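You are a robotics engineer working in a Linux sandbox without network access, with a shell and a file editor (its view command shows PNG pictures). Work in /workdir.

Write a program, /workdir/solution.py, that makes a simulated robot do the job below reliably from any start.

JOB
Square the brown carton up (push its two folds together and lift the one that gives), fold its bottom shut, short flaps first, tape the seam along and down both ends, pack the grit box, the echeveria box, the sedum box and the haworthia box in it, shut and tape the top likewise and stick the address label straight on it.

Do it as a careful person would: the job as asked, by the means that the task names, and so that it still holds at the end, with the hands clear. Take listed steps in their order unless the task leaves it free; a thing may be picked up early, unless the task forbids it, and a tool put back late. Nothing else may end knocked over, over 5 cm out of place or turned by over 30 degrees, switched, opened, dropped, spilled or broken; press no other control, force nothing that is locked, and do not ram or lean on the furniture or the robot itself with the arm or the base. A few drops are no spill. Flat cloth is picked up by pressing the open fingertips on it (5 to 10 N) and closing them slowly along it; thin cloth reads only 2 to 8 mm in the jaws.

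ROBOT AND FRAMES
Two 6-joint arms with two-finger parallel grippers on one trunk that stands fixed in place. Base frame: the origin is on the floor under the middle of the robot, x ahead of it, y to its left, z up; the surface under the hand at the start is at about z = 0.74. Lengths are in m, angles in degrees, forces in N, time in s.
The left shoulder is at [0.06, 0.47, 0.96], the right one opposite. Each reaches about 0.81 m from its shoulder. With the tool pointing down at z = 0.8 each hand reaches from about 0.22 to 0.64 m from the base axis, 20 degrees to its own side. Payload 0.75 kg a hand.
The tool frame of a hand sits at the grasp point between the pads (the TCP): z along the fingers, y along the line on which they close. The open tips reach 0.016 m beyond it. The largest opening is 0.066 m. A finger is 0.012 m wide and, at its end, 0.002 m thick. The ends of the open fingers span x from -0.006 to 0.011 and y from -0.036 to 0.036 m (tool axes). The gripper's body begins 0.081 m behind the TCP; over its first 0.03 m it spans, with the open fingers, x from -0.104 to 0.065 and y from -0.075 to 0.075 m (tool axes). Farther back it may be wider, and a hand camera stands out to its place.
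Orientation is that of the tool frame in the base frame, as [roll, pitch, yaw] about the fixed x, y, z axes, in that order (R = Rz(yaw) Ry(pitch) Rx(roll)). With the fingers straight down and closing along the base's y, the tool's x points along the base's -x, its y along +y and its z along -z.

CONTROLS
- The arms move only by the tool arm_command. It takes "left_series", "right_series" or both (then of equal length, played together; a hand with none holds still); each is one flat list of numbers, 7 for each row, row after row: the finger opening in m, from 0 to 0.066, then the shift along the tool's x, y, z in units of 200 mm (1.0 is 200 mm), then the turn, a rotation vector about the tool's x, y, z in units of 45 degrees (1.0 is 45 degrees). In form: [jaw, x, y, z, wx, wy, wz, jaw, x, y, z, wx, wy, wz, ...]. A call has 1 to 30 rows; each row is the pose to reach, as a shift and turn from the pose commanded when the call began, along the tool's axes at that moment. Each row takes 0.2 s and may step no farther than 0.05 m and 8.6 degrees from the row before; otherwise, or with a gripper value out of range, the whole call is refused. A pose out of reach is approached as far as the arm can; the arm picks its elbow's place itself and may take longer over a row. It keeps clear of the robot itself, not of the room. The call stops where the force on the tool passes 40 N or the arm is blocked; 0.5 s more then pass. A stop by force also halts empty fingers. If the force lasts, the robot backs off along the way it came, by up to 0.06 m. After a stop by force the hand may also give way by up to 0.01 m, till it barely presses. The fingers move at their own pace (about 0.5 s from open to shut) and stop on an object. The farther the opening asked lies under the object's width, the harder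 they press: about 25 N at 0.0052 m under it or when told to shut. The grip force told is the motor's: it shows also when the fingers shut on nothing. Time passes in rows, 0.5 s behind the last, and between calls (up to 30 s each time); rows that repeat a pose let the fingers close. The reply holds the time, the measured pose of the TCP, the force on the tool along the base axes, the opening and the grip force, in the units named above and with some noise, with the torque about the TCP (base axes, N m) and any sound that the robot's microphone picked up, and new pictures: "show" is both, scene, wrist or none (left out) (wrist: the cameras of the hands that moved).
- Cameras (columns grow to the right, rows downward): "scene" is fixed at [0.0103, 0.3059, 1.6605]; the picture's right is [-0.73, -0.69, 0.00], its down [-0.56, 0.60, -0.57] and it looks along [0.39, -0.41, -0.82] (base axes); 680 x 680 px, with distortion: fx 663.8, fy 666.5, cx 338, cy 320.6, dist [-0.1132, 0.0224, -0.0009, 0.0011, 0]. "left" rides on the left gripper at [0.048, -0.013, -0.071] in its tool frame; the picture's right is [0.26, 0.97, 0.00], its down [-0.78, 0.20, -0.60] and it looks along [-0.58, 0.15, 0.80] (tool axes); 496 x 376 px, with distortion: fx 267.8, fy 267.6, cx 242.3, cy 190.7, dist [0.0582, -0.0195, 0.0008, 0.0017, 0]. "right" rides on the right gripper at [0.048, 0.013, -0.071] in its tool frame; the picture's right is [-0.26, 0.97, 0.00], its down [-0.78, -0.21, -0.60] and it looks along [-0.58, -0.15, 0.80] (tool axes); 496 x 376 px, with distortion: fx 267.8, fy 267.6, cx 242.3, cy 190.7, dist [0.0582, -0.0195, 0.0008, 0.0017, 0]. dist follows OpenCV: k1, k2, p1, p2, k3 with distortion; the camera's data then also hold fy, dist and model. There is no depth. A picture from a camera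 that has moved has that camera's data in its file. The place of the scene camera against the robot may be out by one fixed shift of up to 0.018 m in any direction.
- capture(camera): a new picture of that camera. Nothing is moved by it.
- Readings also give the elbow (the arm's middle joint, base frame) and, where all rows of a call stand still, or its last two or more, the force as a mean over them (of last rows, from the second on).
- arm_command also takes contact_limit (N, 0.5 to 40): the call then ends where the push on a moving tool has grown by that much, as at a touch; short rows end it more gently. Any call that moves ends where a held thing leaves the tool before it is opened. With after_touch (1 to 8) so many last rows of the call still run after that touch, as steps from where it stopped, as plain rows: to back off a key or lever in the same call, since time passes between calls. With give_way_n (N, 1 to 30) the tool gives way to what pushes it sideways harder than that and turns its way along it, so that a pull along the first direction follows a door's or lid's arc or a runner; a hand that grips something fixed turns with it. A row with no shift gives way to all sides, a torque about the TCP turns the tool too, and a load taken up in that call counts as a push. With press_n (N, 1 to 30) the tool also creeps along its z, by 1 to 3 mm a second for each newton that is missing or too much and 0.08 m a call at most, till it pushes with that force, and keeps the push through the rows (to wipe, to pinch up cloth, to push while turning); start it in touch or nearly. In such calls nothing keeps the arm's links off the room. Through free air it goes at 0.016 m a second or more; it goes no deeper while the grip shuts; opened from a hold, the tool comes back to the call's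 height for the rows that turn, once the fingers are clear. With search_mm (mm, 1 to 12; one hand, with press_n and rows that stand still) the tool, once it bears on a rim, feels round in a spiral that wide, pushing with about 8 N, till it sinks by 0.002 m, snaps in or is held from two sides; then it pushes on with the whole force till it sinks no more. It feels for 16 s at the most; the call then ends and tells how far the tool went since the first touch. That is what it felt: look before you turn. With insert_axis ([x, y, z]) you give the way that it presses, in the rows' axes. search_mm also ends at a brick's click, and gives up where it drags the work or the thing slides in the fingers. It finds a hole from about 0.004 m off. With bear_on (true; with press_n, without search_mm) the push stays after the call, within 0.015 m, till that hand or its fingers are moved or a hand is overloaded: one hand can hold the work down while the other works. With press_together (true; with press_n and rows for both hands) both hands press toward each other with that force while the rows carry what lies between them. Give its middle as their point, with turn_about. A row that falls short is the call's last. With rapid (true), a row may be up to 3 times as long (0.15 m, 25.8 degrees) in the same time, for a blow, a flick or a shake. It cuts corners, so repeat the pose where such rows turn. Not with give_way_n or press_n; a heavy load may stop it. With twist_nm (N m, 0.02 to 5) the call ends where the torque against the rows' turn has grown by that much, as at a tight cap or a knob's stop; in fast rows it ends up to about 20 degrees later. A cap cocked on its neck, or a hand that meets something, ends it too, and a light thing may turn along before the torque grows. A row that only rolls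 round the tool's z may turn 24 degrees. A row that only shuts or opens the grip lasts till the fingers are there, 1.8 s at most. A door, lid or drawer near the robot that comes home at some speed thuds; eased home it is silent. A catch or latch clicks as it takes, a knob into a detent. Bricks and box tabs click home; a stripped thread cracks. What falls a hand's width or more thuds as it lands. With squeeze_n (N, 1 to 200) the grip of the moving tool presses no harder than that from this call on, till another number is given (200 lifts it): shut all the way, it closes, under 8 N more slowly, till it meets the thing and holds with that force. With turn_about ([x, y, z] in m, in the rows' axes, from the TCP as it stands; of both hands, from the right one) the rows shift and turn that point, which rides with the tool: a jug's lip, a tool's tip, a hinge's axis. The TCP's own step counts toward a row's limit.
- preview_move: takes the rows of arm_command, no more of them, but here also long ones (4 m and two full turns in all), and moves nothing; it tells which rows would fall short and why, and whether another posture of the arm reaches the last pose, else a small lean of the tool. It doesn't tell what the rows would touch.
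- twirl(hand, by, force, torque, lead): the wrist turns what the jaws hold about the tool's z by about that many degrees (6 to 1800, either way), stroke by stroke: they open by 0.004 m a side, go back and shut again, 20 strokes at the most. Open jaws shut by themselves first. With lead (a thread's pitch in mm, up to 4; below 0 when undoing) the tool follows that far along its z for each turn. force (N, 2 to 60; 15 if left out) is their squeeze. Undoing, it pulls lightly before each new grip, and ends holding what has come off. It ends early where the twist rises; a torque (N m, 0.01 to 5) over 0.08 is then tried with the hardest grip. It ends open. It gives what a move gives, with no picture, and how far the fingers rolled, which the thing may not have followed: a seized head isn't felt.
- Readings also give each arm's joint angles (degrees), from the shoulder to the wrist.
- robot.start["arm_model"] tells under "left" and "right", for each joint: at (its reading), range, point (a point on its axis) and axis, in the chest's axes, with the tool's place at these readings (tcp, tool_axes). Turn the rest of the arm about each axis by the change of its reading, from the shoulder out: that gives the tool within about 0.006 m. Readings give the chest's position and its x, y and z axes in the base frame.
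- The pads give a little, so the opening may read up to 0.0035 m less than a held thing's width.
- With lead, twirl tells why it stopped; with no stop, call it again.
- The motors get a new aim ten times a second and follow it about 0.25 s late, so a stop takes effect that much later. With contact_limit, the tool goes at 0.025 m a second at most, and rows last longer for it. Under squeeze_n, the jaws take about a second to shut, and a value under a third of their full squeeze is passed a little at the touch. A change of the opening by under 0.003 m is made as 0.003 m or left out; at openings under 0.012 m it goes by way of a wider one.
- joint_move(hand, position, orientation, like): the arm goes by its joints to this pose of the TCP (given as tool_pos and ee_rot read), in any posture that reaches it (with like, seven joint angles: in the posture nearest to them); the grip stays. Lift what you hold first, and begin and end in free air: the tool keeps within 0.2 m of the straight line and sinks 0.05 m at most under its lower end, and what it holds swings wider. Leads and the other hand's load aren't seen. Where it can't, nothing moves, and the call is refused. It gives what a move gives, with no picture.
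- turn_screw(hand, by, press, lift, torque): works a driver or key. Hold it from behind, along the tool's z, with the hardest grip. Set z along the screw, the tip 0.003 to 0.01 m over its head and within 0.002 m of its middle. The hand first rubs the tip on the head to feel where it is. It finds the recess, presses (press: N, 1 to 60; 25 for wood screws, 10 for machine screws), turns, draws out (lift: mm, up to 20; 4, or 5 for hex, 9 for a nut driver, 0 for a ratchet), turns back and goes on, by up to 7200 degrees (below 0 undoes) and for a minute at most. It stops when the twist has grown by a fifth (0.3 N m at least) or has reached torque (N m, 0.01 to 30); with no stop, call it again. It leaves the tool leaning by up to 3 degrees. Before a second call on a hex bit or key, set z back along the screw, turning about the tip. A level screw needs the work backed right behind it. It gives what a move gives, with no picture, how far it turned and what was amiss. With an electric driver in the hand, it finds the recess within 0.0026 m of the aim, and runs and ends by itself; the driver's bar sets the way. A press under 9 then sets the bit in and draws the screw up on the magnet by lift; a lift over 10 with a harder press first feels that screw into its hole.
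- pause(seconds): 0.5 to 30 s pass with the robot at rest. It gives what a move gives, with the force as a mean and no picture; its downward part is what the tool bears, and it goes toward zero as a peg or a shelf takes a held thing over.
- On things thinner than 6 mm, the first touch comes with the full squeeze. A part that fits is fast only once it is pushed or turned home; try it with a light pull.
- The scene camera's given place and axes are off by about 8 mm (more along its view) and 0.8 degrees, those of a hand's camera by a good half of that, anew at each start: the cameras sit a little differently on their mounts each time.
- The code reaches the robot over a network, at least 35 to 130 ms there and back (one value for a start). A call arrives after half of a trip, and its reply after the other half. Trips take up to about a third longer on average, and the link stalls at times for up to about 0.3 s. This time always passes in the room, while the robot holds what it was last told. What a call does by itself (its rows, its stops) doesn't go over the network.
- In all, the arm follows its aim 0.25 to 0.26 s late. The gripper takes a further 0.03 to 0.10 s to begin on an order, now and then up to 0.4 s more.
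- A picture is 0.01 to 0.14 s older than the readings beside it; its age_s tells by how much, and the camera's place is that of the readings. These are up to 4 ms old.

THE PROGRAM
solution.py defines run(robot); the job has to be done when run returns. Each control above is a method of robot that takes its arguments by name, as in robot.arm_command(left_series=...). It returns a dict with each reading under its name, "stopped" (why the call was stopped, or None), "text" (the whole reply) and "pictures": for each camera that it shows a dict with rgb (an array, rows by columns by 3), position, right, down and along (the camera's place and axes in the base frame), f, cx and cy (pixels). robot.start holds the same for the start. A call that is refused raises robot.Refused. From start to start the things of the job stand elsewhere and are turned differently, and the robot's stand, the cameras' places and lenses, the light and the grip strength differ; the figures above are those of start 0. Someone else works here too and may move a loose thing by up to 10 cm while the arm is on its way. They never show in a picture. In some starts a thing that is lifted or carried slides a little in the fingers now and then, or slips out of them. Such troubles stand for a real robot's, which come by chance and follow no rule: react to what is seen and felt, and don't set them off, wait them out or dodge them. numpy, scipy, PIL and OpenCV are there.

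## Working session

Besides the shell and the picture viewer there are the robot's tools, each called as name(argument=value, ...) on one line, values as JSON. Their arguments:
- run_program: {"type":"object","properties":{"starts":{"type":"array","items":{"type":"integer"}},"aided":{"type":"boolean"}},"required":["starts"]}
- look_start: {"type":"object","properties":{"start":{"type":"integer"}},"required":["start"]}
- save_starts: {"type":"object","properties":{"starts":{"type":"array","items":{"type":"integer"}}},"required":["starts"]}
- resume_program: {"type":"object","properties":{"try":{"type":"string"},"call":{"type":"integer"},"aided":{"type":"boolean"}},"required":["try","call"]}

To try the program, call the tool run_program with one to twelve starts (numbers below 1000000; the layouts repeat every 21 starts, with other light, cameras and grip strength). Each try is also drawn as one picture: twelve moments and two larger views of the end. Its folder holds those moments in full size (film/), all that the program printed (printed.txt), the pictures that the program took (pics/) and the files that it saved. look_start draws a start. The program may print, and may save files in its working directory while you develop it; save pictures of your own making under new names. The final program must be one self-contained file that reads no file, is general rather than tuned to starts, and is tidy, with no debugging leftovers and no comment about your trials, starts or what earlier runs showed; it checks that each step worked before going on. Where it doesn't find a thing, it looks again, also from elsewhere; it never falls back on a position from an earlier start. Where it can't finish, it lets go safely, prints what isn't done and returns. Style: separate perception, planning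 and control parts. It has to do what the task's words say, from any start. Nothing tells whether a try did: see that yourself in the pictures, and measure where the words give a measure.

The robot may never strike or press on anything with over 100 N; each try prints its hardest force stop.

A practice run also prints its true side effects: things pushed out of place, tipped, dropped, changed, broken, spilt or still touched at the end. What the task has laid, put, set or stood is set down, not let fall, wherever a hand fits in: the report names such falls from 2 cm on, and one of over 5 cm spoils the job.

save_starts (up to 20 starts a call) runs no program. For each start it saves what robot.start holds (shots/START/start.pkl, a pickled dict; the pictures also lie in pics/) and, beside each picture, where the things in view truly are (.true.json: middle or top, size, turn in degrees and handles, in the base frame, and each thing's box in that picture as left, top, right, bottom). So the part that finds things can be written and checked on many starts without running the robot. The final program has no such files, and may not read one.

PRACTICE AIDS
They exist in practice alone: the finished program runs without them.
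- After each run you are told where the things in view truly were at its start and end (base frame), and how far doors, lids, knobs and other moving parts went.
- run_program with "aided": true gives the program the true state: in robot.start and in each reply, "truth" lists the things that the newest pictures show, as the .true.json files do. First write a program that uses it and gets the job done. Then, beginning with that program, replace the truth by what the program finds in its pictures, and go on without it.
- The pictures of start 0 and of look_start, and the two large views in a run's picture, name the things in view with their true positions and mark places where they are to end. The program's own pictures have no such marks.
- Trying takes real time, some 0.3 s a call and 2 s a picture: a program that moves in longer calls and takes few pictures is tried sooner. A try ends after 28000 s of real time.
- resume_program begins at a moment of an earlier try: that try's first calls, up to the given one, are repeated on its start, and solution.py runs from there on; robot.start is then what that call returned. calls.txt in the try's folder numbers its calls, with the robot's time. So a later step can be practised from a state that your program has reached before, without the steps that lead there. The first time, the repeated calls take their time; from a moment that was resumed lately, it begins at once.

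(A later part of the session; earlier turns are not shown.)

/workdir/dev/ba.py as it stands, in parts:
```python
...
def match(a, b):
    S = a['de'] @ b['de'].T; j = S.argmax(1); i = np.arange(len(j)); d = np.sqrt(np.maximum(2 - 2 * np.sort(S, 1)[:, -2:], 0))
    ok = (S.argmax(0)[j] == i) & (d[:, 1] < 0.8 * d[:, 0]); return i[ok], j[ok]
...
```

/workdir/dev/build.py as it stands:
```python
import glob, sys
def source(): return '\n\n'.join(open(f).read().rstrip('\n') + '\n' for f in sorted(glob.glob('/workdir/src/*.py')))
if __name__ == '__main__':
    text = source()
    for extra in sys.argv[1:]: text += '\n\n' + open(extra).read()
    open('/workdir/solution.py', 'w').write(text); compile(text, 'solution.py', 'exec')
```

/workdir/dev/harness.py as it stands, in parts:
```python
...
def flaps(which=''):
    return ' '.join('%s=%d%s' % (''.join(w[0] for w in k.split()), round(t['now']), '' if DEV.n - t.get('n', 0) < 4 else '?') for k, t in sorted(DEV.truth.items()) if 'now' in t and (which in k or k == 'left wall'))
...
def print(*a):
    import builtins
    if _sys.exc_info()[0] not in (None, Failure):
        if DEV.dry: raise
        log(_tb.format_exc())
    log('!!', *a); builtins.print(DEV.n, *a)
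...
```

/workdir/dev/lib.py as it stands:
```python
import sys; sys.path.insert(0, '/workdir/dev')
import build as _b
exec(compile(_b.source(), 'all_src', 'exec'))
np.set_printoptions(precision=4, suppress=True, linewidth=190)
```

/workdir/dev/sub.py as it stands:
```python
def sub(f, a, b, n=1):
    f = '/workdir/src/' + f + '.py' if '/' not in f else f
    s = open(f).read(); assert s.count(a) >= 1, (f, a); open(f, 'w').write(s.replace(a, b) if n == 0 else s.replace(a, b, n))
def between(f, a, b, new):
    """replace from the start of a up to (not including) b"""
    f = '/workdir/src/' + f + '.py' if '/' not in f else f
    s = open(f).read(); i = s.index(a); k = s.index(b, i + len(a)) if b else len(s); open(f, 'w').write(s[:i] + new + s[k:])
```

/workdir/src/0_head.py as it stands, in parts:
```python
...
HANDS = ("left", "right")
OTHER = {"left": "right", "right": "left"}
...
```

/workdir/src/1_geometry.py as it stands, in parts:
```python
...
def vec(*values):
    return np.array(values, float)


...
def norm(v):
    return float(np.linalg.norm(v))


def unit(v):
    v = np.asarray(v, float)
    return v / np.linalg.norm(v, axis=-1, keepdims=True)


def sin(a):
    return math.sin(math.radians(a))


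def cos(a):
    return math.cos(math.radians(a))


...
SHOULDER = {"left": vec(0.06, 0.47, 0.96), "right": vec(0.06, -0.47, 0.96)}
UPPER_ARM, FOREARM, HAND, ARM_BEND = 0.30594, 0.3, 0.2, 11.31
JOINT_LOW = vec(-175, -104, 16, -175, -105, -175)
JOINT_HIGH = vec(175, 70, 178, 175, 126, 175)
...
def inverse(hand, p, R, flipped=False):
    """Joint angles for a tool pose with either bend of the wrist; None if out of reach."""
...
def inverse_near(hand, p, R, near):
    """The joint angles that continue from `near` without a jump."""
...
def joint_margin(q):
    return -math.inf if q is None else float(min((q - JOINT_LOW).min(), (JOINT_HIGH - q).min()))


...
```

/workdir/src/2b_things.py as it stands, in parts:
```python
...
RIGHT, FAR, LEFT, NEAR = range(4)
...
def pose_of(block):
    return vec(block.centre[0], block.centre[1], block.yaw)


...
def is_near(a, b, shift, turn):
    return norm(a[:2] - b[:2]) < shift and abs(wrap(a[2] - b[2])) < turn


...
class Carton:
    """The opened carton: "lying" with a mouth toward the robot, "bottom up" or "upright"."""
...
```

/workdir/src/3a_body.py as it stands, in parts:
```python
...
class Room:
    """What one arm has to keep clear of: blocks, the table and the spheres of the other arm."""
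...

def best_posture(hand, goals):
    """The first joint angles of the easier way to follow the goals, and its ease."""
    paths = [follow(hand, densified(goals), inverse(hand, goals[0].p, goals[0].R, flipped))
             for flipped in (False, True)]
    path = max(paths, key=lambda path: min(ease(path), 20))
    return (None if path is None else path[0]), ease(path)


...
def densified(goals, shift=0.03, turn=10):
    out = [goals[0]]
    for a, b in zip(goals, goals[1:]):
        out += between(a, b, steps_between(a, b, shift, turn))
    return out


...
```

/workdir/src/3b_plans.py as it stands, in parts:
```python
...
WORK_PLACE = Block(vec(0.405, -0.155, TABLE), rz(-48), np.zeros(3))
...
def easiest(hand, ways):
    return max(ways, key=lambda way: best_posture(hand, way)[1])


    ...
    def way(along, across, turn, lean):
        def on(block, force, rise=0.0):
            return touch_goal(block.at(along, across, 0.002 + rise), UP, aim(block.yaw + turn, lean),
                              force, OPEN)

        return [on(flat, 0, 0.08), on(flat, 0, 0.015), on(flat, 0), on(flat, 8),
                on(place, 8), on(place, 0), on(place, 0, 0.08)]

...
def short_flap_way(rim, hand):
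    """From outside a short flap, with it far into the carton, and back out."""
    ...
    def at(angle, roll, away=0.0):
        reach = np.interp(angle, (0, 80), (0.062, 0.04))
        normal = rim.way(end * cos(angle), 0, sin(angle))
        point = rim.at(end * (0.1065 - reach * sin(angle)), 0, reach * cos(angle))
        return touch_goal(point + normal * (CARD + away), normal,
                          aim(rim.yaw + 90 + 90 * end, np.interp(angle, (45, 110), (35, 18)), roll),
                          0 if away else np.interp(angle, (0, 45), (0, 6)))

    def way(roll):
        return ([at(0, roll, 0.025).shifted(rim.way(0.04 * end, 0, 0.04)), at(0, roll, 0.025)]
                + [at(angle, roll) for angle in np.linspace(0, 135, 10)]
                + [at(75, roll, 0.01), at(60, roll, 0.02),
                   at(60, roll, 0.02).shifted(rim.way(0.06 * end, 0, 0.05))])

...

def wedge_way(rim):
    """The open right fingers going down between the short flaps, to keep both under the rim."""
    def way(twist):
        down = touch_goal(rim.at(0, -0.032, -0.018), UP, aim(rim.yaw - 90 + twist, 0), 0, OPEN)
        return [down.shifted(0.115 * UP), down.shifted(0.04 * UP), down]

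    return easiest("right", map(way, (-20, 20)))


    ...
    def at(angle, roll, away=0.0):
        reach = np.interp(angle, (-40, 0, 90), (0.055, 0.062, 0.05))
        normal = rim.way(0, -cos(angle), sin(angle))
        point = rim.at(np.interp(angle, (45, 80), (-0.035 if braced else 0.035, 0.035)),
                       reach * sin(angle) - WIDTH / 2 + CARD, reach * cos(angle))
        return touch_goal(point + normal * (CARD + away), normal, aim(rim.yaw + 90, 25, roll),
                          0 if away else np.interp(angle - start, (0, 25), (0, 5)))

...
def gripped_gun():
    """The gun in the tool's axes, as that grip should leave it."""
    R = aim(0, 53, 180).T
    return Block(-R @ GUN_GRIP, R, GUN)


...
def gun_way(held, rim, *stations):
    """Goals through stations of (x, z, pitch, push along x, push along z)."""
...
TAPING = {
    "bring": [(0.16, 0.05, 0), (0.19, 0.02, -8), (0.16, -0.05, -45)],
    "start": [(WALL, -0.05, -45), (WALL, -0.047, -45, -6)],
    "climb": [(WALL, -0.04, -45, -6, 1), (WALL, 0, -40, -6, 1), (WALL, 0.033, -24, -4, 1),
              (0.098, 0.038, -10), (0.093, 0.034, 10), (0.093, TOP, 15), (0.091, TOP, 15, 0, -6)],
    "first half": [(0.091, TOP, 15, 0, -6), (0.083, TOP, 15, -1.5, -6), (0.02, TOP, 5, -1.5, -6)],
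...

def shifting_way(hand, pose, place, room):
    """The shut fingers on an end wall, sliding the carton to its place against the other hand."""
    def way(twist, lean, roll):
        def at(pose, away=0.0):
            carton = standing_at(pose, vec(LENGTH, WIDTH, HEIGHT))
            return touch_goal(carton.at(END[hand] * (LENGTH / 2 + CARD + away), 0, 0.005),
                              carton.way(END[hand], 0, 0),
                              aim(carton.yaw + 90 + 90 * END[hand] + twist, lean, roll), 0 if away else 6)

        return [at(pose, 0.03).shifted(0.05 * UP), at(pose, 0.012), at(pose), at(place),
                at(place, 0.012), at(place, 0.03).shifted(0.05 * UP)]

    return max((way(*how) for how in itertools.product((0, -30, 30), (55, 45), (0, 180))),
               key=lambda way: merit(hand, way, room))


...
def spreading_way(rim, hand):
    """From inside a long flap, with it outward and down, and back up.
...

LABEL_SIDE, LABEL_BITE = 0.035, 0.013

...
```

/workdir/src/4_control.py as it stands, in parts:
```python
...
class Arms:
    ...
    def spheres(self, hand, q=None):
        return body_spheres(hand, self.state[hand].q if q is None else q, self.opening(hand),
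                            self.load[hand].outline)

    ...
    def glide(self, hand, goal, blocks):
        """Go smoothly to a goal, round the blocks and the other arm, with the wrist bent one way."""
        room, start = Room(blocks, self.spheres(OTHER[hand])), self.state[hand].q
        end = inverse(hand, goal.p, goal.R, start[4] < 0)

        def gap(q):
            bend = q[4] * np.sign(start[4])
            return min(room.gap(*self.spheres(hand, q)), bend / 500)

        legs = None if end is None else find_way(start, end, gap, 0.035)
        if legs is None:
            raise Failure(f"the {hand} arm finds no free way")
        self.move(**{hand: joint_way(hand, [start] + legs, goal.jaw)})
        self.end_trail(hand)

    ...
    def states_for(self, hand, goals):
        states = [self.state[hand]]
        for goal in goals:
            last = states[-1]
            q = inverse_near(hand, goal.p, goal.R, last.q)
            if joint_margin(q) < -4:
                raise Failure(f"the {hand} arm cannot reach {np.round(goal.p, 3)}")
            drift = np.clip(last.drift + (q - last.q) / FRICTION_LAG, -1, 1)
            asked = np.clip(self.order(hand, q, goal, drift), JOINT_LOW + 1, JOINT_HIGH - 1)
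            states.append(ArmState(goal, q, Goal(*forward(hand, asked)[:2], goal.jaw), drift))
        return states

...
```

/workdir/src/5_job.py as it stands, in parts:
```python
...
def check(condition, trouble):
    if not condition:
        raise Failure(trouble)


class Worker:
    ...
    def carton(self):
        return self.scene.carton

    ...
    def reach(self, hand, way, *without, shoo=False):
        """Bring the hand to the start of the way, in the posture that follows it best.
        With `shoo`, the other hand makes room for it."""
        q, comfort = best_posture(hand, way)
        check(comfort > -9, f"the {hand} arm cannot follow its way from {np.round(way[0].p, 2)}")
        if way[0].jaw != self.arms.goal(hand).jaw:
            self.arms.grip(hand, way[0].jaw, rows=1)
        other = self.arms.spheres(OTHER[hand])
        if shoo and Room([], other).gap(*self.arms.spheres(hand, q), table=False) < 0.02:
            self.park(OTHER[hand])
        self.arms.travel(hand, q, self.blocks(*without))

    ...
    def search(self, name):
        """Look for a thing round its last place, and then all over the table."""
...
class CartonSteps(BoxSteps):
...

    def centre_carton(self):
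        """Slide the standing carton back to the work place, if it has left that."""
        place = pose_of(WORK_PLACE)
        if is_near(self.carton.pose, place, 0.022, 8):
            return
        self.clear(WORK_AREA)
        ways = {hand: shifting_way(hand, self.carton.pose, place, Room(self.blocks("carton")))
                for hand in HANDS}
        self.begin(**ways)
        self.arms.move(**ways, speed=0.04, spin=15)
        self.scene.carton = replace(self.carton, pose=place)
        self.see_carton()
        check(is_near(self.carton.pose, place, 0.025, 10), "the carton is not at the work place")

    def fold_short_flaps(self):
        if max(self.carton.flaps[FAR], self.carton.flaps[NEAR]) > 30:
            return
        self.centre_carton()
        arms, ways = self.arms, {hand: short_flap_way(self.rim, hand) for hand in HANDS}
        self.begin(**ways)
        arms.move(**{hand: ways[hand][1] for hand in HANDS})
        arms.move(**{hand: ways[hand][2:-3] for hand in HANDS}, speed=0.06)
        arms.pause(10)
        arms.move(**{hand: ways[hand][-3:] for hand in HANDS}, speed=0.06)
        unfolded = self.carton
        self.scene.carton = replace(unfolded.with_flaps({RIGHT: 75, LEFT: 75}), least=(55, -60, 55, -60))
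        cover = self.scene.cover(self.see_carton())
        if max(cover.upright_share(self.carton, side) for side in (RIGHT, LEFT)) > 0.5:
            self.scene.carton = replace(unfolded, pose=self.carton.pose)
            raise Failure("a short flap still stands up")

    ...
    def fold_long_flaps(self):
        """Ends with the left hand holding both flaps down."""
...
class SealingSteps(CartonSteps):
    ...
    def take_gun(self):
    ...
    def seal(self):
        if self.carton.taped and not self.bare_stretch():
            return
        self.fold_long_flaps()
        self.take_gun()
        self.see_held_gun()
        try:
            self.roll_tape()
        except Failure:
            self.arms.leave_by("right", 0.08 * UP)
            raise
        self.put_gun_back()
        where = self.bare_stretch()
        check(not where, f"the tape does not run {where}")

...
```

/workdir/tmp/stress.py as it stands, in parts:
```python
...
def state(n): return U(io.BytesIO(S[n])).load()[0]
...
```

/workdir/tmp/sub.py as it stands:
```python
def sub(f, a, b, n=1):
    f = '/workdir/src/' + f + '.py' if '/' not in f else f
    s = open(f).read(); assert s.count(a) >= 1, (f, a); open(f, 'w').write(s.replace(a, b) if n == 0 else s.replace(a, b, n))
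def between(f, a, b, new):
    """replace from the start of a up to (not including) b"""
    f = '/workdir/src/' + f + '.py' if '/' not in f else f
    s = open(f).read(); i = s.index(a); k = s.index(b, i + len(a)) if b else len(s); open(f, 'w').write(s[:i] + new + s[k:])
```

```bash
cd /workdir && cat > tmp/sweep3.py <<'E'
from lib import *
held=gripped_gun()
K=('bring','start','climb','first half','second half','descend','cut','cut deeper','leave')
def test(rim):
    q=None; out={}
    for k in K:
        m=99
        for g in densified(gun_way(held,rim,*TAPING[k])):
            q2=inverse('right',g.p,g.R) if q is None else inverse_near('right',g.p,g.R,q)
            if q2 is None: m=-99; continue
            q=q2
            if joint_margin(q)<m: m=joint_margin(q); j=int(np.minimum(q-JOINT_LOW,JOINT_HIGH-q).argmin())
        out[k]=(round(m),j)
    return out
for st in ('bottom up','upright'):
    print(st,test(Carton(st,pose_of(WORK_PLACE)).rim))
    for R,T in ((0,8),(0.022,0),(0.022,8),(0.015,5)):
      for a in range(0,360,45) if R else (0,):
        for t in {-T,T}:
            o=test(Carton(st,pose_of(WORK_PLACE)+vec(R*cos(a),R*sin(a),t)).rim)
            bad={k:v for k,v in o.items() if v[0]<-1}
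            if bad: print('  ',R,a,t,bad)
E
./py tmp/sweep3.py; for d in runs/082_start*; do echo $d; grep -i "carton" $d/log.txt | grep -i "pose\|seen" | tail -3; done | head -40
```

```text
bottom up {'bring': (25, 1), 'start': (29, 1), 'climb': (29, 1), 'first half': (71, 4), 'second half': (27, 1), 'descend': (25, 1), 'cut': (26, 1), 'cut deeper': (50, 1), 'leave': (17, 2)}
   0 0 -8 {'second half': (-99, 2), 'leave': (-99, 2)}
   0 0 8 {'bring': (-99, 2)}
   0.022 45 0 {'leave': (-99, 2)}
   0.022 90 0 {'leave': (-99, 2)}
   0.022 135 0 {'leave': (-2, 2)}
   0.022 0 -8 {'second half': (-99, 2), 'leave': (-99, 2)}
   0.022 0 8 {'bring': (-99, 2), 'start': (-99, 2), 'climb': (-99, 2)}
   0.022 45 -8 {'second half': (-99, 2), 'descend': (-99, 2), 'cut': (-99, 2), 'leave': (-99, 2)}
   0.022 45 8 {'bring': (-99, 2), 'climb': (-99, 2)}
   0.022 90 -8 {'second half': (-99, 2), 'descend': (-99, 2), 'cut': (-99, 2), 'leave': (-99, 2)}
   0.022 90 8 {'bring': (-99, 2)}
   0.022 135 -8 {'second half': (-99, 2), 'descend': (-99, 2), 'cut': (-99, 2), 'leave': (-99, 2)}
   0.022 180 -8 {'second half': (-99, 2), 'leave': (-99, 2)}
   0.022 225 -8 {'leave': (-99, 2)}
   0.022 270 -8 {'leave': (-99, 2)}
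   0.022 270 8 {'bring': (-99, 2)}
   0.022 315 -8 {'leave': (-99, 2)}
   0.022 315 8 {'bring': (-99, 2), 'start': (-99, 2), 'climb': (-99, 2)}
   0.015 0 -5 {'leave': (-99, 2)}
   0.015 0 5 {'bring': (-99, 2)}
   0.015 45 -5 {'second half': (-99, 2), 'leave': (-99, 2)}
   0.015 90 -5 {'second half': (-99, 2), 'leave': (-99, 2)}
   0.015 135 -5 {'second half': (-99, 2), 'leave': (-99, 2)}
   0.015 180 -5 {'leave': (-99, 2)}
   0.015 225 -5 {'leave': (-99, 2)}
   0.015 315 -5 {'leave': (-99, 2)}
   0.015 315 5 {'bring': (-99, 2)}
upright {'bring': (20, 1), 'start': (24, 1), 'climb': (24, 1), 'first half': (71, 1), 'second half': (23, 1), 'descend': (19, 1), 'cut': (20, 1), 'cut deeper': (46, 1), 'leave': (41, 4)}
   0.022 0 8 {'bring': (-99, 2)}
   0.022 45 -8 {'second half': (-99, 1), 'descend': (-99, 1), 'cut': (-99, 1)}
   0.022 45 8 {'bring': (-99, 2)}
   0.022 90 -8 {'second half': (-99, 2), 'descend': (-99, 2), 'cut': (-99, 2)}
   0.022 135 -8 {'second half': (-99, 1), 'descend': (-99, 1), 'cut': (-5, 1)}
   0.022 270 8 {'bring': (-3, 1)}
   0.022 315 8 {'bring': (-99, 1)}
runs/082_start44
runs/082_start45
runs/082_start47
runs/082_start48
runs/082_start53
runs/082_start59
runs/082_start67
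runs/082_start75
```

```bash
cd /workdir && head -c 5000 runs/082_start59/log.txt; cat dev/harness.py | head -150
```

```text
0 == 0 find the things t=0
152    see flat locate find 26 [482 -198] -76.3 sure 2.16 
152    see gun locate find 26 [562 -435] 5.5 sure 1.73 err [-9 -6] -2
152    find_label [666 202] -61.9 sure 1.59 true [[0.667, 0.208, 0.815], -62.0] 17.8s
152    see label locate find 26 [666 202] -61.9 sure 1.59 err [-1 -6] 0
152    see haworthia locate find 26 [535 267] 154.9 sure 1.82 err [0 -4] -0
152    see sedum locate find 26 [420 239] 98.3 sure 1.78 err [-2 -2] -2
152    see echeveria locate find 26 [408 102] 63.0 sure 1.71 err [-2 -3] 0
152    see grit locate find 26 [532 158] 69.4 sure 1.73 err [-1 -4] -1
152 == 1 square the carton up t=148
152    squaring_place [464 -125] -76.3 -> [435 -125] -74.0 0.2s
152    best_transfer left Grasp(turn=0, lean=0, tilt=0, offset=np.float64(-0.0)) to [410 350] 30.0 0.9s
157    see echeveria refit shows_at 1 [407 103] 62.6 sure 1.51 err [-3 -2] -0
159 surround L e[-1 -1 1] F[0 0 1] w66 | [485 -192 746] -76 Z[1.0 0.2 0.0] bbf=0 fbf=0 lbf=0 lw=2 rbf=0?
161    see echeveria refit shows_at 1 [407 103] 63.4 sure 1.30 err [-3 -2] 0
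163 take_box L e[-1 -1 0] F[1 -2 4] w49 | [485 -192 746] -76 Z[1.0 0.2 0.0] bbf=0 fbf=0 lbf=0 lw=2 rbf=0?
164    MOVED echeveria box [0.409, 0.106, 0.76] 63.0 -> [0.408, 0.108, 0.834] 63.0 tilt 0 since 163 hand 0.09
165 take_box L e[-2 1 -1] F[0 0 -3] w49 | [485 -192 746] -76 Z[1.0 0.2 0.0] bbf=0 fbf=0 lbf=0 lw=2 rbf=0?
166    MOVED echeveria box [0.408, 0.108, 0.834] 63.0 -> [0.437, 0.236, 0.839] 47.0 tilt 0 since 165 hand 0.13
167    MOVED echeveria box [0.437, 0.236, 0.839] 47.0 -> [0.412, 0.354, 0.836] 31.0 tilt 0 since 166 hand 0.12
169 put_box L e[0 0 0] F[4 -2 -2] w49 | [485 -192 746] -76 Z[1.0 0.2 0.0] bbf=0 fbf=0 lbf=0 lw=2 rbf=0?
170    MOVED echeveria box [0.411, 0.354, 0.835] 31.0 -> [0.411, 0.354, 0.76] 30.0 tilt 0 since 169 hand 0.06
171 put_box L e[1 0 2] F[1 0 3] w49 | [485 -192 746] -76 Z[1.0 0.2 0.0] bbf=0 fbf=0? lbf=0? lw=2 rbf=0?
173 let_go L e[0 0 2] F[0 0 2] w66 | [485 -192 746] -76 Z[1.0 0.2 0.0] bbf=0 fbf=0? lbf=0? lw=2 rbf=0?
175 let_go L e[0 0 -2] F[0 0 -3] w66 | [485 -192 746] -76 Z[1.0 0.2 0.0] bbf=0 fbf=0? lbf=0? lw=2 rbf=0?
175    squaring_place [464 -125] -76.3 -> [435 -125] -74.0 0.2s
184    see flat refit shows_at 3 [483 -202] -75.2 sure 2.14 
186 place_flat L e[-4 -2 2] F[-4 5 2] w66 R e[-1 3 2] F[1 0 2] w66 | [485 -192 746] -76 Z[1.0 0.2 0.0] bbf=0 fbf=0 lbf=0 lw=2 rbf=0?
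187    MOVED brown carton [0.467, -0.12, 0.742] -76.0 -> [0.453, -0.12, 0.742] -77.0 tilt 0 since 186 hand 0.11
188 place_flat L e[9 2 4] F[4 -5 0] w66 R e[6 0 7] F[4 0 2] w66 | [478 -193 746] -73 Z[1.0 0.3 0.0] bbf=0 fbf=0 lbf=0 lw=2 rbf=0?
190 place_flat L e[-1 1 -4] F[1 1 -2] w66 R e[-2 1 -2] F[0 0 -3] w66 | [478 -193 746] -73 Z[1.0 0.3 0.0] bbf=0 fbf=0 lbf=0 lw=2 rbf=0?
198    see flat locate find 3 [465 -198] -77.1 sure 2.09 
198    squaring_place [448 -125] -77.1 -> [448 -125] -77.1 0.2s
208    see flat refit shows_at 3 [467 -195] -76.7 sure 2.05 
210 open_flat L e[1 2 2] F[-4 3 2] w3 R e[2 -1 3] F[1 0 1] w0 | [470 -193 746] -77 Z[1.0 0.2 0.0] bbf=0 fbf=0 lbf=0 lw=2 rbf=0?
212 open_flat L e[0 3 1] F[-7 10 16] w3 R e[-2 -1 -1] F[0 0 6] w0 | [470 -193 746] -77 Z[1.0 0.2 0.0] bbf=0 fbf=0? lbf=0 lw=2 rbf=0?
214 open_flat L e[0 3 0] F[-8 17 15] w2 R e[-2 2 -3] F[6 -12 -3] w0 | [467 -182 746] -77 Z[1.0 0.2 -0.0] bbf=0 fbf=0? lbf=0 lw=2 rbf=0?
216 open_flat L e[1 0 0] F[0 6 7] w1 R e[1 0 1] F[2 -11 -1] w0 | [466 -172 780] -76 Z[1.0 0.2 0.0] bbf=0 fbf=0? lbf=0 lw=29 rbf=0
219 raise_fold L e[1 1 0] F[0 2 6] w2 R e[2 -8 -4] F[-6 -11 8] w0 | [452 -102 820] -76 Z[1.0 0.2 -0.0] bbf=0 fbf=0 lbf=0 lw=96 rbf=0
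221 raise_fold L e[1 0 -1] F[3 -3 -4] w3 | [448 -94 817] -76 Z[1.0 0.2 -0.0] bbf=0 fbf=1 lbf=0 lw=101 rbf=0
225    MOVED brown carton [0.451, -0.108, 0.742] -76.0 -> [0.448, -0.083, 0.742] -76.0 tilt 0 since 224 hand 0.10
226 raise_fold R e[-2 5 6] F[-6 -9 6] w0 | [436 -31 796] -76 Z[1.0 0.2 0.0] bbf=0 fbf=1 lbf=0 lw=135 rbf=0
230 raise_fold R e[-1 0 -2] F[2 0 -4] w0 | [448 -78 819] -76 Z[1.0 0.2 0.0] bbf=0 fbf=1 lbf=0 lw=93 rbf=0
241    find_carton [444 -85] -76.3 skew 2 flaps [ 0. -4.  0. -2.] sure 2.02 | [448 -78 819] -76 Z[1.0 0.2 0.0] bbf=0 fbf=1 lbf=0 lw=93 rbf=0 0.4s
241    find_label [666 202] -62.6 sure 1.41 true [[0.667, 0.208, 0.815], -62.0] 0.2s
241    see label refit update 3 [666 202] -62.6 sure 1.41 err [-1 -6] -1
241    see haworthia refit update 3 [535 267] 153.4 sure 1.48 err [0 -4] -2
241    see sedum refit update 3 [420 238] 98.6 sure 1.63 err [-2 -3] -1
241    see echeveria refit update 3 [411 350] 29.2 sure 1.47 err [0 -4] -1
241    see grit refit update 3 [531 158] 69.4 sure 1.74 err [-2 -4] -1
241 == 2 stand it bottom up t=298
249    find_carton [446 -81] -77.8 skew 2 flaps [ 0. -4.  0. -2.] sure 1.96 | [448 -78 819] -76 Z[1.0 0.2 0.0] bbf=0 fbf=1 lbf=0 lw=93 rbf=0 0.1s
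251 stand R e[0 0 2] F[-3 -4 3] w30 | [450 -78 819] -77 Z[1.0 0.2 0.0] bbf=0 fbf=1 lbf=0 lw=93 rbf=0
253 stand R e[1 1 3] F[-3 -2 4] w2 | [450 -76 819] -77 Z[1.0 0.2 0import pickle as _pk, types as _ty, time as _time, sys as _sys, traceback as _tb
np.set_printoptions(precision=4, suppress=True, linewidth=170)
_G = globals()
class _P(_pk.Pickler):
    def persistent_id(s, o):
        if o is DEV.robot: return 'robot'
        if isinstance(o, type) and _G.get(o.__name__) is o and o.__module__ == Goal.__module__: return 'cls:' + o.__name__
class _U(_pk.Unpickler):
    def persistent_load(s, k): return DEV.robot if k == 'robot' else _G[k[4:]]
DEV = _ty.SimpleNamespace(robot=None, n=0, truth={}, root=None, mem={}, views=[], stage='', dry=False, watch=True, depth=0, file=None)
def log(*a):
    if DEV.dry: return
    if DEV.file is None: DEV.file = open('log.txt', 'w', buffering=1)
    DEV.file.write(' '.join(map(str, (DEV.n,) + a)) + '\n')
def dev_save():
    if DEV.dry: return
    with open('st.pkl', 'ab') as f:
        import io; b = io.BytesIO(); _P(b).dump((DEV.root, DEV.truth, DEV.mem)); _pk.dump((DEV.n, b.getvalue()), f)
def dev_load(robot, run, n):
    import glob, io
    DEV.robot = robot; DEV.n = n
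    with open('/workdir/runs/%sst.pkl' % run if run.endswith('/') else glob.glob('/workdir/runs/%s*/st.pkl' % run)[0], 'rb') as f:
        while True:
            k, b = _pk.load(f)
            if k == n: break
    DEV.root, DEV.truth, DEV.mem = _U(io.BytesIO(b)).load()
    c = DEV.root.arms.calibration
    if not hasattr(c, 'casts'): c.casts = dict(left=vec(-0.1, 0.12), right=vec(0, 0.05), scene=vec(-0.02, 0.08))
    a = DEV.root.arms
    if not hasattr(a, 'trail'): a.trail, a.heard = [], ''; DEV.root.__class__ = Job
    return DEV.root
def dev_new(robot):
    DEV.robot = robot; dev_note(robot.start); j = DEV.root = JOB(robot)
    for k in ('pictures', 'truth'): j.arms.reading.pop(k, None)
    return j
def dev_note(r):
    for t in r.get('truth') or []:
        k = t['name'].replace('brown carton ', ''); old = DEV.truth.get(k)
        if old and 'centre' in t and 'now' not in t and 'centre' in old and norm(vec(*t['centre']) - old['centre']) > 0.012 and DEV.root is not None:
            d = min(norm(DEV.root.arms.pose(h).p - old['centre']) for h in HANDS)
            if k != 'red tape gun' or 'gun' in DEV.root.things: log('   MOVED', k, old['centre'], old.get('yaw'), '->', t['centre'], t.get('yaw'), 'tilt', t.get('tilt'), 'since', old['n'], 'hand %.2f' % d)
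        DEV.truth[k] = dict(t, n=DEV.n)
_call, _view, _move, _lead = Arms.call, Arms.view, Arms.move, Arms.lead
def _dev_call(self, name, **kw):
    if DEV.root is not None: dev_save()
    try: r = _call(self, name, **kw)
    except Exception as e: log('   REFUSED', name, str(e)[:200]); raise
    DEV.n += 1; dev_note(r); self.reading.pop('pictures', None); self.reading.pop('truth', None); DEV.last = r
    odd = {k: x for k, x in r.items() if k not in ('text', 'truth', 'pictures', 'time', 'taken') and x is not None and not k.startswith(('left_', 'right_', 'chest', 'left joints', 'right joints', 'stops so', 'stopped in'))}
    if odd: log('   ODD', name, str(odd)[:200])
    return r
def _dev_view(self, name, tag='', quick=False):
    settled = self.settled
    if quick: self.settled = True
    v = _view(self, name); picture = DEV.last['pictures'][name]
    if quick: self.settled = settled
    DEV.views.append(dict(n=DEV.n, stage=DEV.stage, tag=tag or _sys._getframe(1).f_code.co_name.replace('view_from', _sys._getframe(2).f_code.co_name), quick=quick, name=name, told=v.told, K=v.K, dist=picture['dist'], read={h: self.read_joints(h) for h in HANDS}, jaw={h: self.opening(h) for h in HANDS}, truth=dict(DEV.truth), sum=int(np.asarray(picture['rgb']).astype(np.int64).sum())))
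    return v
def tube():
    t = DEV.truth; L, R_ = vec(*t['left wall']['centre']), vec(*t['right wall']['centre'])
    X = unit(R_ - L); Z = -vec(*t['left wall']['axis']); Z = unit(Z - X * (Z @ X))
    return (L + R_) / 2, np.column_stack([X, np.cross(Z, X), Z])
def flaps(which=''):
    return ' '.join('%s=%d%s' % (''.join(w[0] for w in k.split()), round(t['now']), '' if DEV.n - t.get('n', 0) < 4 else '?') for k, t in sorted(DEV.truth.items()) if 'now' in t and (which in k or k == 'left wall'))
def mm(v): return '[%s]' % ' '.join('%d' % round(1000 * x) for x in v)
def true_text():
    try: c, K = tube()
    except KeyError: return ''
    j = DEV.root; top = j.carton is not None and j.carton.stance == 'upright'
    return '| %s %.0f Z%s %s' % (mm(c), heading(K[:, 0]), '[%.1f %.1f %.1f]' % tuple(K[:, 2]), flaps('top' if top else 'bottom'))
def true_gun(a):
    g = DEV.truth['red tape gun']; P = a.pose('right'); c, h = ((vec(*x) - P.p) @ P.R for x in (g['centre'], g['handles'][0]))
    u = unit(c - h); z = unit(np.cross(u, vec(0, -1, 0))); T = np.column_stack([u, np.cross(z, u), z]) @ rz(-10.3)
    return Block(c, T, GUN), DEV.n - g['n'] < 2
def tell(a, tag, hands):
    if DEV.dry: return
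    if DEV.watch: a.view('scene', tag, True)
    log(tag, *['%s e%s F%s w%.0f' % (h[0].upper(), mm(a.pose(h).p - a.goal(h).p), mm(a.force(h) / 1000), 1000 * a.opening(h)) for h in hands], true_roller(a) if tag.startswith('roll') else true_text())
def _wrap(f):
    def g(self, *a, **k):
        fr = _sys._getframe(1); small = fr.f_code.co_name == 'grip' and fr.f_back.f_code.co_name == 'reach'
        while fr.f_code.co_name in ('grip', 'shift', 'perform'): fr = fr.f_back
        DEV.depth += 1
        try: return f(self, *a, **k)
        finally:
            DEV.depth -= 1
            if not DEV.depth and not small: tell(self, fr.f_code.co_name, [h for h in HANDS if h in k])
    return g
Arms.call, Arms.view, Arms.move, Arms.lead = _dev_call, _dev_view, _wrap(_move), _wrap(_lead)
def _spy(name, text):
    f = _G[name]
    def g(*a, **k):
        t = _time.time(); r = f(*a, **k)
        if not DEV.dry: log('  ', name, text(r, *a), '%.1fs' % (_time.time() - t))
        return r
    _G[name] = g
def _pose(p): return '%s %.1f' % (mm(p[:2]), p[2])
_spy('find_carton', lambda r, *a: '%s skew %.0f flaps %s sure %.2f %s' % (_pose(r[0].pose), r[0].skew, np.round(r[0].flaps), r[1], true_text()))
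def _gun_text(r, *a):
    s = 'roller %s was %s sure %.2f' % (mm(r[0].at(*ROLLER)), mm(a[2].at(*ROLLER)), r[1])
    if 'red tape gun' in DEV.truth: b, fresh = true_gun(DEV.root.arms); s += ' true %s %s' % (mm(b.at(*ROLLER)), fresh)
    return s
_spy('find_held_gun', _gun_text)
_spy('best_transfer', lambda r, *a: r and '%s %s to %s' % (r[0], r[1], _pose(pose_of(r[2]))))
_spy('squaring_place', lambda r, *a: r and '%s -> %s' % (_pose(pose_of(lower_wall(a[0]))), _pose(pose_of(lower_wall(r)))))
TRUE = dict({k: k + ' box' for k in BOX_SIZES}, gun='red tape gun', label='address label')
_search = Scene.search
def _dev_search(self, name, views, poses):
    b, s = _search(self, name, views, poses); t = DEV.truth.get(TRUE.get(name))
    e = 'err %s %.0f' % (mm(b.centre[:2] - t['centre'][:2]), wrap(b.yaw - t['yaw'], 180)) if t else ''
    log('   see', name, _sys._getframe(1).f_code.co_name, _sys._getframe(2).f_code.co_name, len(views), _pose(pose_of(b)), 'sure %.2f' % s, e)
    return b, s
Scene.search = _dev_search
def stage(j, name, *args):
    DEV.stage = name; log('==', name, 't=%.0f' % j.arms.reading['time']); return getattr(j, name)(*args)
def run(robot):
    t = _time.time()
    try: trial(robot)
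    except Exception as e:
        if DEV.dry: raise
        log(_tb.format_exc()); print('FAILED in', DEV.stage, repr(e)[:150])
    finally:
        if DEV.root is not None:
            dev_save(); print('end at call', DEV.n, 'real %.0f s' % (_time.time() - t))
            if not DEV.dry: _pk.dump((DEV.root.arms.calibration.x, DEV.views), open('views.pkl', 'wb'))
JOB = Job
_spy('tape_share', lambda r, *a: '%s end %s views %d' % (r, a[2:3], len(a[0])))
_spy('box_share', lambda r, *a: '%s %.2f' % (a[1], r))
_spy('find_label', lambda r, *a: '%s sure %.2f true %s' % (_pose(pose_of(r[0])), r[1], [DEV.truth.get('address label', {}).get(k) for k in ('centre', 'yaw')]))
def print(*a):
    import builtins
    if _sys.exc_info()[0] not in (None, Failure):
        if DEV.dry: raise
        log(_tb.format_exc())
    log('!!', *a); builtins.print(DEV.n, *a)
def flow(j, first=0, last=99):
    for k, (what, step) in list(enumerate(j.steps()))[first:last]:
        DEV.stage = what; DEV.mem['step'] = k; log('==', k, what, 't=%.0f' % j.arms.reading['time'])
        if not j.attempt(what, step, getattr(DEV, 'tries', 4)): print('GAVE UP at step', k); return
    print('ALL DONE')
def dev_resume(robot, *runs):
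    """find the saved state that matches robot.start among these runs (prefixes)"""
    import glob, io
    DEV.robot = robot
    if DEV.dry: return dev_load(robot, *DRY)
    best = None
    for f in [f for r in runs for f in glob.glob('/workdir/runs/%s*/calls.txt' % r)]:
        for line in open(f):
            w = line.split()
            if len(w) > 2 and w[0].isdigit() and abs(float(w[1]) - robot.start['time']) < 2.5:
```

```bash
cd /workdir && cat > tmp/poses.py <<'E'
import re,glob,sys
for f in sorted(glob.glob('runs/%s*/log.txt'%sys.argv[1])):
    last=None; out=[]; step=None; inroll=False
    for l in open(f):
        m=re.search(r'\| \[(\d+) (-?\d+) (\d+)\] (-?\d+) Z',l)
        if m: last=(int(m[1])-405,int(m[2])+155,(int(m[4])+48+90)%180-90)
        m=re.match(r'\d+ == (\d+)',l)
        if m:
            step=int(m[1])
            if step in (3,4,5,6,7,12,13,14): out.append('%d:%s'%(step,last))
        if 'find_held_gun' in l: out.append('T:%s'%(last,))
        if ' centre_carton ' in l: out.append('C')
    print(f[5:16],' '.join(out).replace(', ',','))
E
python3 tmp/poses.py 082; python3 tmp/poses.py 078
```

```text
082_start44 3:(-3,-1,0) 4:(-2,-1,-1) T:(5,-13,1) 5:(13,-15,2) 6:(-1,-2,2) 7:(2,8,-45)
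082_start45 3:(1,-1,-1) 4:(1,-1,-1) T:(1,-11,0) 5:(5,-13,0) 6:(9,4,2) 7:(13,6,2) 12:(11,4,2) 13:(11,4,2) T:(4,-5,2) 14:(5,-7,2)
082_start47 3:(3,1,0) 4:(1,3,-1) T:(-1,-3,0) 5:(6,-5,1) 6:(9,11,2) 7:(11,13,2) 12:(9,12,2) 13:(9,12,2) T:(3,4,1) 14:(7,-1,2)
082_start48 3:(-6,1,0) 4:(-7,1,0) T:(-1,-5,2) 5:(3,-5,3) 6:(1,8,2) 7:(6,11,3) 12:(6,14,2) 13:(6,15,2) T:(1,8,1) 14:(5,4,2)
082_start53 3:(-13,-9,-1) 4:(-13,-7,-1) T:(-11,-19,0) 5:(2,-29,2) C 6:(-7,-3,1) 7:(-2,1,1) 12:(-3,-1,2) 13:(-3,-1,2) T:(-11,-9,1) 14:(-4,-14,3)
082_start59 3:(3,7,0) 4:(1,9,0) T:(3,3,0) 5:(11,0,2) 6:(11,9,3) 7:(18,16,2) 12:(19,16,2) 13:(19,17,2) T:(13,10,1) 14:(18,6,2)
082_start67 3:(5,3,0) 4:(7,3,-1) T:(15,-17,-1) 5:(23,-21,1) C 6:(13,9,3) 7:(-2,8,-2) 12:(-1,10,-2) 13:(-1,10,-2) T:(-4,8,-2) 14:(-3,6,-2)
082_start75 3:(-3,1,0) 4:(-2,2,0) T:(3,-8,2) 5:(8,-10,2) 6:(4,6,3) 7:(5,6,3) 12:(5,7,2) 13:(5,7,2) T:(-3,0,2) 14:(-2,1,2)
078_start13 3:(0,7,0) 4:(2,5,0) T:(7,-4,1) 5:(12,-7,2) 6:(-1,2,3) 7:(3,3,4) 12:(3,3,3) 13:(3,3,3) T:(-3,-5,2) 14:(1,-7,3)
078_start14 3:(1,6,1) 4:(1,6,1) T:(5,-3,2) 5:(11,-5,3) 6:(3,6,3) 7:(9,11,3) 12:(8,10,4) 13:(8,10,4) T:(3,1,4) 14:(10,-3,6)
078_start15 3:(3,-6,-1) 4:(3,-5,-1) T:(5,-17,0) 5:(15,-15,0) 6:(9,0,2) 7:(16,4,2) 12:(13,1,2) 13:(13,1,2) T:(4,-7,3) 14:(7,-9,3)
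078_start18 3:(-6,-1,0) 4:(-5,-1,-1) T:(-4,-15,-2) 5:(3,-18,-1) 6:(1,1,2) 7:(3,3,2) 12:(-2,3,1) 13:(-2,3,1) T:(-6,-3,1) 14:(0,-7,3)
078_start25 3:(6,4,0) 4:(7,4,0) T:(15,-15,0) 5:(29,-21,2) C 6:(10,6,3) 7:(15,10,3)
078_start31 3:(-4,6,0) 4:(-5,6,0) T:(-7,1,1) 5:(3,-3,2) 6:(9,15,3) 7:(11,15,3) 12:(11,15,3) 13:(11,15,3) T:(6,6,2) 14:(10,3,3)
078_start32 3:(-16,-5,-1) 4:(-15,-5,-2) T:(-19,-11,0) 5:(-15,-13,0) 6:(-13,-8,2) 7:(-6,-2,2) 12:(-8,-5,2) 13:(-8,-5,2) T:(-14,-13,2) 14:(-13,-14,2)
078_start33 3:(-4,3,1) 4:(-4,2,0) T:(-3,-8,1) 5:(2,-9,2) 6:(1,3,3) 7:(7,8,2) 12:(6,8,2) 13:(6,8,2) T:(-9,-8,9) C T:(-3,0,5) T:(-11,-28,17)
```

```bash
cd /workdir && sed -n 70,101p src/1_geometry.py; sed -n 165,194p src/1_geometry.py; cat > tmp/sweep4.py <<'E'
from lib import *
import sys
held=gripped_gun()
K=('bring','start','climb','first half','second half','descend','cut','cut deeper','leave')
b=math.radians(19-ARM_BEND); RE=math.sqrt(UPPER_ARM**2+FOREARM**2+2*UPPER_ARM*FOREARM*math.cos(b))
print(RE,UPPER_ARM+FOREARM)
def exc(h,w): return max(norm(g.p-g.R[:,2]*HAND-SHOULDER[h]) for g in w)-RE
def ways(c):
    rim=c.rim; out={}
    for h in HANDS:
        w=short_flap_way(rim,h); out['short in '+h]=(h,w[:1]); out['short '+h]=(h,w[1:])
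    for k in K: out[k]=('right',gun_way(held,rim,*TAPING[k]))
    if c.stance=='upright':
        out['spread']=('left',spreading_way(rim,'left'))
    return out
for st in ('bottom up','upright'):
  for R,T in ((0,0),(0.015,5),(0.022,8)):
    res={}
    for a in range(0,360,45):
        for t in (-T,T):
            for k,(h,w) in ways(Carton(st,pose_of(WORK_PLACE)+vec(R*cos(a),R*sin(a),t))).items():
                res[k]=max(res.get(k,-9),exc(h,w))
    print(st,R,T,{k:round(1000*v) for k,v in res.items() if v>-0.03})
E
./py tmp/sweep4.py
```

```text
    return np.column_stack([np.cross(y, z), y, z])


SIDE = {"left": -1, "right": 1}
SHOULDER = {"left": vec(0.06, 0.47, 0.96), "right": vec(0.06, -0.47, 0.96)}
UPPER_ARM, FOREARM, HAND, ARM_BEND = 0.30594, 0.3, 0.2, 11.31
JOINT_LOW = vec(-175, -104, 16, -175, -105, -175)
JOINT_HIGH = vec(175, 70, 178, 175, 126, 175)


def forward(hand, q):
    """TCP, tool axes, elbow and wrist for the six joint angles."""
    side = SIDE[hand]
    base = rz(side * q[0])
    elbow = SHOULDER[hand] + base @ ry(q[1] + ARM_BEND)[:, 2] * UPPER_ARM
    fore = base @ ry(q[1] + q[2])
    wrist = elbow + fore[:, 2] * FOREARM
    R = fore @ rz(side * q[3]) @ ry(q[4]) @ rz(side * q[5])
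    return wrist + R[:, 2] * HAND, R, elbow, wrist


def joint_axes(hand, q):
    """Direction of each joint's axis and a point on it."""
    side = SIDE[hand]
    _, R, elbow, wrist = forward(hand, q)
    base = rz(side * q[0])
    fore = base @ ry(q[1] + q[2])
    axes = [side * UP, base[:, 1], base[:, 1], side * fore[:, 2],
            (fore @ rz(side * q[3]))[:, 1], side * R[:, 2]]
    return np.array(axes), np.array([SHOULDER[hand]] * 2 + [elbow] + [wrist] * 3)



@dataclass
class Goal:
    """A pose of the TCP, the opening of the fingers, and the force and torque to exert there."""
    p: np.ndarray
    R: np.ndarray
    jaw: float = None
    push: np.ndarray = field(default_factory=lambda: np.zeros(3))
    twist: np.ndarray = field(default_factory=lambda: np.zeros(3))

    def shifted(self, shift, **changes):
        """The goal moved into free air, where it pushes on nothing."""
        return replace(Goal(self.p + shift, self.R, self.jaw), **changes)

    @property
    def tip(self):
        return self.p + self.R[:, 2] * TIP


def tip_goal(tip, R, jaw=None, push=(0, 0, 0)):
    """The goal that puts the middle between the fingertips at `tip`."""
    return Goal(tip - R[:, 2] * TIP, R, jaw, vec(*push))


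def touch_goal(point, normal, R, force=0.0, jaw=0.0):
    """The goal where the fingertips bear on a face at `point`, against its normal."""
    across = R.T @ normal
    corner = vec(0.0025 - 0.006 * np.clip(4 * across[0], -1, 1),
                 0 if jaw else -0.002 * np.clip(4 * across[1], -1, 1), TIP)
    return Goal(point - R @ corner, R, jaw, -force * normal)
0.6045762264149189 0.6059399999999999
bottom up 0 0 {'short left': -5, 'short in right': -7, 'leave': -10}
bottom up 0.015 5 {'short left': 14, 'short in right': 30, 'short right': 4, 'bring': 6, 'start': -16, 'climb': -12, 'second half': 8, 'descend': -3, 'cut': -10, 'leave': 23}
bottom up 0.022 8 {'short left': 24, 'short in right': 48, 'short right': 21, 'bring': 30, 'start': 8, 'climb': 11, 'second half': 32, 'descend': 21, 'cut': 15, 'leave': 41}
upright 0 0 {'short left': -18, 'short in right': -28, 'spread': -9}
upright 0.015 5 {'short left': -1, 'short in right': 7, 'short right': -20, 'bring': -5, 'start': -26, 'climb': -24, 'second half': -5, 'descend': -14, 'cut': -17, 'leave': -19, 'spread': 7}
upright 0.022 8 {'short left': 11, 'short in right': 26, 'short right': -3, 'bring': 21, 'start': -1, 'climb': 0, 'second half': 19, 'descend': 10, 'cut': 8, 'leave': 0, 'spread': 16}
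```

```bash
cd /workdir && ./py - <<'E'
from sub import *
sub('1_geometry','UPPER_ARM, FOREARM, HAND, ARM_BEND = 0.30594, 0.3, 0.2, 11.31\n','UPPER_ARM, FOREARM, HAND, ARM_BEND = 0.30594, 0.3, 0.2, 11.31\nFULL_STRETCH = 0.604\n')
sub('3a_body','''def best_posture(hand, goals):''','''def drawn_in(hand, goal):
    """The goal, brought a little nearer where it lies just beyond the arm's length."""
    out = goal.p - goal.R[:, 2] * HAND - SHOULDER[hand]
    excess = np.clip(norm(out) - FULL_STRETCH, 0, 0.008 if goal.push.any() else 0.025)
    return replace(goal, p=goal.p - excess * unit(out))


def posture_for(hand, way):
    """The joint angles to begin the way in; None if the arm cannot follow it."""
    q, comfort = best_posture(hand, [drawn_in(hand, goal) for goal in way])
    return q if comfort > -9 else None


def are_in_reach(ways):
    return all(posture_for(hand, way) is not None for hand, way in ways.items())


def best_posture(hand, goals):''')
sub('3b_plans','''    return max(ways, key=lambda way: best_posture(hand, way)[1])''','''    return max(ways, key=lambda way: best_posture(hand, [drawn_in(hand, goal) for goal in way])[1])''')
sub('3b_plans','''rim.way(0.04 * end, 0, 0.04)), at(0, roll, 0.025)]''','''rim.way(0.02 * end, 0, 0.04)), at(0, roll, 0.025)]''')
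sub('3b_plans','''def wedge_way(rim):''','''def short_flap_ways(rim):
    return {hand: short_flap_way(rim, hand) for hand in HANDS}


def wedge_way(rim):''')
sub('3b_plans','''def shifting_way(hand, pose, place, room):''','''def taping_ways(rim):
    return dict(right=gun_way(gripped_gun(), rim, *sum(TAPING.values(), [])))


def shifting_way(hand, pose, place, room):''')
sub('3b_plans','''LABEL_SIDE, LABEL_BITE =''','''def spreading_ways(rim):
    return {hand: spreading_way(rim, hand) for hand in HANDS}


LABEL_SIDE, LABEL_BITE =''')
sub('4_control','''        for goal in goals:
            last = states[-1]
''','''        for goal in goals:
            last, goal = states[-1], drawn_in(hand, goal)
''')
sub('5_job','''        q, comfort = best_posture(hand, way)
        check(comfort > -9, f"the {hand} arm''','''        q = posture_for(hand, way)
        check(q is not None, f"the {hand} arm''')
sub('5_job','''    def centre_carton(self):
        """Slide the standing carton back to the work place, if it has left that."""
        place = pose_of(WORK_PLACE)
        if is_near(self.carton.pose, place, 0.022, 8):
            return
''','''    def centre_carton(self, plan=None):
        """Slide the standing carton back to the work place, if it has left that
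        or the ways that `plan` gives for its rim are out of reach."""
        place = pose_of(WORK_PLACE)
        if is_near(self.carton.pose, place, 0.022, 8) and (plan is None or are_in_reach(plan(self.rim))):
            return
''')
sub('5_job','''        self.centre_carton()
        arms, ways = self.arms, {hand: short_flap_way(self.rim, hand) for hand in HANDS}
''','''        self.centre_carton(short_flap_ways)
        arms, ways = self.arms, short_flap_ways(self.rim)
''')
sub('5_job','''        self.centre_carton()
        arms, ways = self.arms, {hand: spreading_way(self.rim, hand) for hand in HANDS}
''','''        self.centre_carton(spreading_ways)
        arms, ways = self.arms, spreading_ways(self.rim)
''')
sub('5_job','''        self.centre_carton()
        if min(self.carton.flaps[FAR]''','''        self.centre_carton(taping_ways)
        if min(self.carton.flaps[FAR]''')
sub('5_job','''        self.fold_long_flaps()
        self.take_gun()
''','''        self.fold_long_flaps()
        check(are_in_reach(taping_ways(self.rim)), "the carton has slid out of the gun's reach")
        self.take_gun()
''')
E
cat > tmp/sweep5.py <<'E'
from lib import *
for st in ('bottom up','upright'):
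  for name,plan in (('short',short_flap_ways),('tape',taping_ways),('spread',spreading_ways)):
    if st=='bottom up' and name=='spread': continue
    print(st,name)
    for t in (-7,-4,0,4,7):
        print('  t=%2d'%t,' | '.join(''.join('.' if are_in_reach(plan(Carton(st,pose_of(WORK_PLACE)+vec(x,y,t)).rim)) else 'X' for x in np.arange(-.02,.021,.01)) for y in np.arange(-.02,.021,.01)))
E
./py tmp/sweep5.py
```

```text
bottom up short
  t=-7 ..XXX | ....X | ..... | ..... | .....
  t=-4 ..XXX | ....X | ..... | ..... | .....
  t= 0 ..XXX | ....X | ..... | ..... | .....
  t= 4 .XXXX | ...XX | ..... | ..... | .....
  t= 7 XXXXX | ...XX | ....X | ....X | ....X
bottom up tape
  t=-7 ..... | ..... | ..... | XXXXX | XXXXX
  t=-4 ..... | ..... | ..... | ..... | .....
  t= 0 ..... | ..... | ..... | ..... | .....
  t= 4 ..... | ..... | ..... | ..... | .....
  t= 7 ..... | ..... | ..... | ..... | .....
upright short
  t=-7 ..... | ..... | ..... | ..... | .....
  t=-4 ..... | ..... | ..... | ..... | .....
  t= 0 ..... | ..... | ..... | ..... | .....
  t= 4 ....X | ..... | ..... | ..... | .....
  t= 7 ....X | ..... | ..... | ..... | .....
upright tape
  t=-7 ..... | ..... | ..... | ..... | .....
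  t=-4 ..... | ..... | ..... | ..... | .....
  t= 0 ..... | ..... | ..... | ..... | .....
  t= 4 ..... | ..... | ..... | ..... | .....
  t= 7 ..... | ..... | ..... | ..... | .....
upright spread
  t=-7 ....X | ..... | ..... | ..... | .....
  t=-4 ..... | ..... | ..... | ..... | .....
  t= 0 ..... | ..... | ..... | ..... | .....
  t= 4 ..... | ..... | ..... | ..... | .....
  t= 7 ..... | ..... | ..... | ..... | .....
```

```bash
cd /workdir && ./py - <<'E'
from sub import *
sub('4_control','''        room, start = Room(blocks, self.spheres(OTHER[hand])), self.state[hand].q
        end = inverse(hand, goal.p, goal.R, start[4] < 0)
''','''        room, start = Room(blocks, self.spheres(OTHER[hand])), self.state[hand].q
        end = inverse(hand, drawn_in(hand, goal).p, goal.R, start[4] < 0)
''')
E
cat dev/st.py; grep -n "glide" runs/082_start53/log.txt runs/082_start59/log.txt | cut -c1-120
```

```text
"""offline: load a saved state.  from st import *; j = load('036', 124)"""
import sys, pickle, types; sys.path.insert(0, '/workdir/dev')
import build as _b
exec(compile(_b.source() + open('/workdir/dev/harness.py').read(), 'all_src', 'exec'))
DEV.dry = True
def load(run, n): return dev_load(types.SimpleNamespace(), run, n)
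runs/082_start53/log.txt:136:426 glide R e[-1 0 5] F[-1 0 -3] w22 | [394 -174 864] -48 Z[-0.0 0.0 -1.0] bbf=90 fbf=90 lb
runs/082_start53/log.txt:169:459 glide R e[1 -2 2] F[1 0 -2] w22 | [407 -184 864] -46 Z[-0.0 0.0 -1.0] bbf=90 fbf=90 lbf
runs/082_start53/log.txt:172:462 glide R e[2 0 2] F[0 0 -2] w22 | [407 -184 864] -46 Z[-0.0 0.0 -1.0] bbf=90 fbf=90 lbf=
runs/082_start53/log.txt:405:982 glide R e[-1 -2 1] F[-4 -2 -5] w22 | [394 -164 790] -47 Z[-0.0 0.0 1.0] btf=90 ftf=87 l
runs/082_start53/log.txt:439:1015 glide R e[0 1 4] F[-2 -1 -3] w22 | [401 -169 790] -45 Z[-0.0 0.0 1.0] btf=90 ftf=90 lt
runs/082_start53/log.txt:442:1018 glide R e[0 0 2] F[1 0 -2] w22 | [401 -169 790] -45 Z[-0.0 0.0 1.0] btf=90 ftf=90 ltf=
runs/082_start59/log.txt:106:369 glide R e[-1 -1 1] F[-6 -1 -8] w22 | [408 -152 864] -48 Z[-0.0 0.0 -1.0] bbf=90 fbf=90 
runs/082_start59/log.txt:140:402 glide R e[-1 1 0] F[-2 -1 -4] w22 | [416 -155 864] -46 Z[-0.0 0.0 -1.0] bbf=90 fbf=90 l
runs/082_start59/log.txt:144:406 glide R e[-1 -1 1] F[-1 1 -2] w22 | [416 -155 864] -46 Z[-0.0 0.0 -1.0] bbf=90 fbf=90 l
runs/082_start59/log.txt:371:856 glide R e[-1 -1 0] F[-6 -2 -7] w22 | [418 -145 790] -47 Z[-0.0 0.0 1.0] btf=90 ftf=89 l
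runs/082_start59/log.txt:404:889 glide R e[0 -1 0] F[-4 -1 -5] w22 | [423 -149 790] -46 Z[-0.0 0.0 1.0] btf=90 ftf=90 lt
runs/082_start59/log.txt:407:892 glide R e[-1 0 1] F[0 0 -2] w22 | [423 -149 790] -46 Z[-0.0 0.0 1.0] btf=90 ftf=90 ltf=
```

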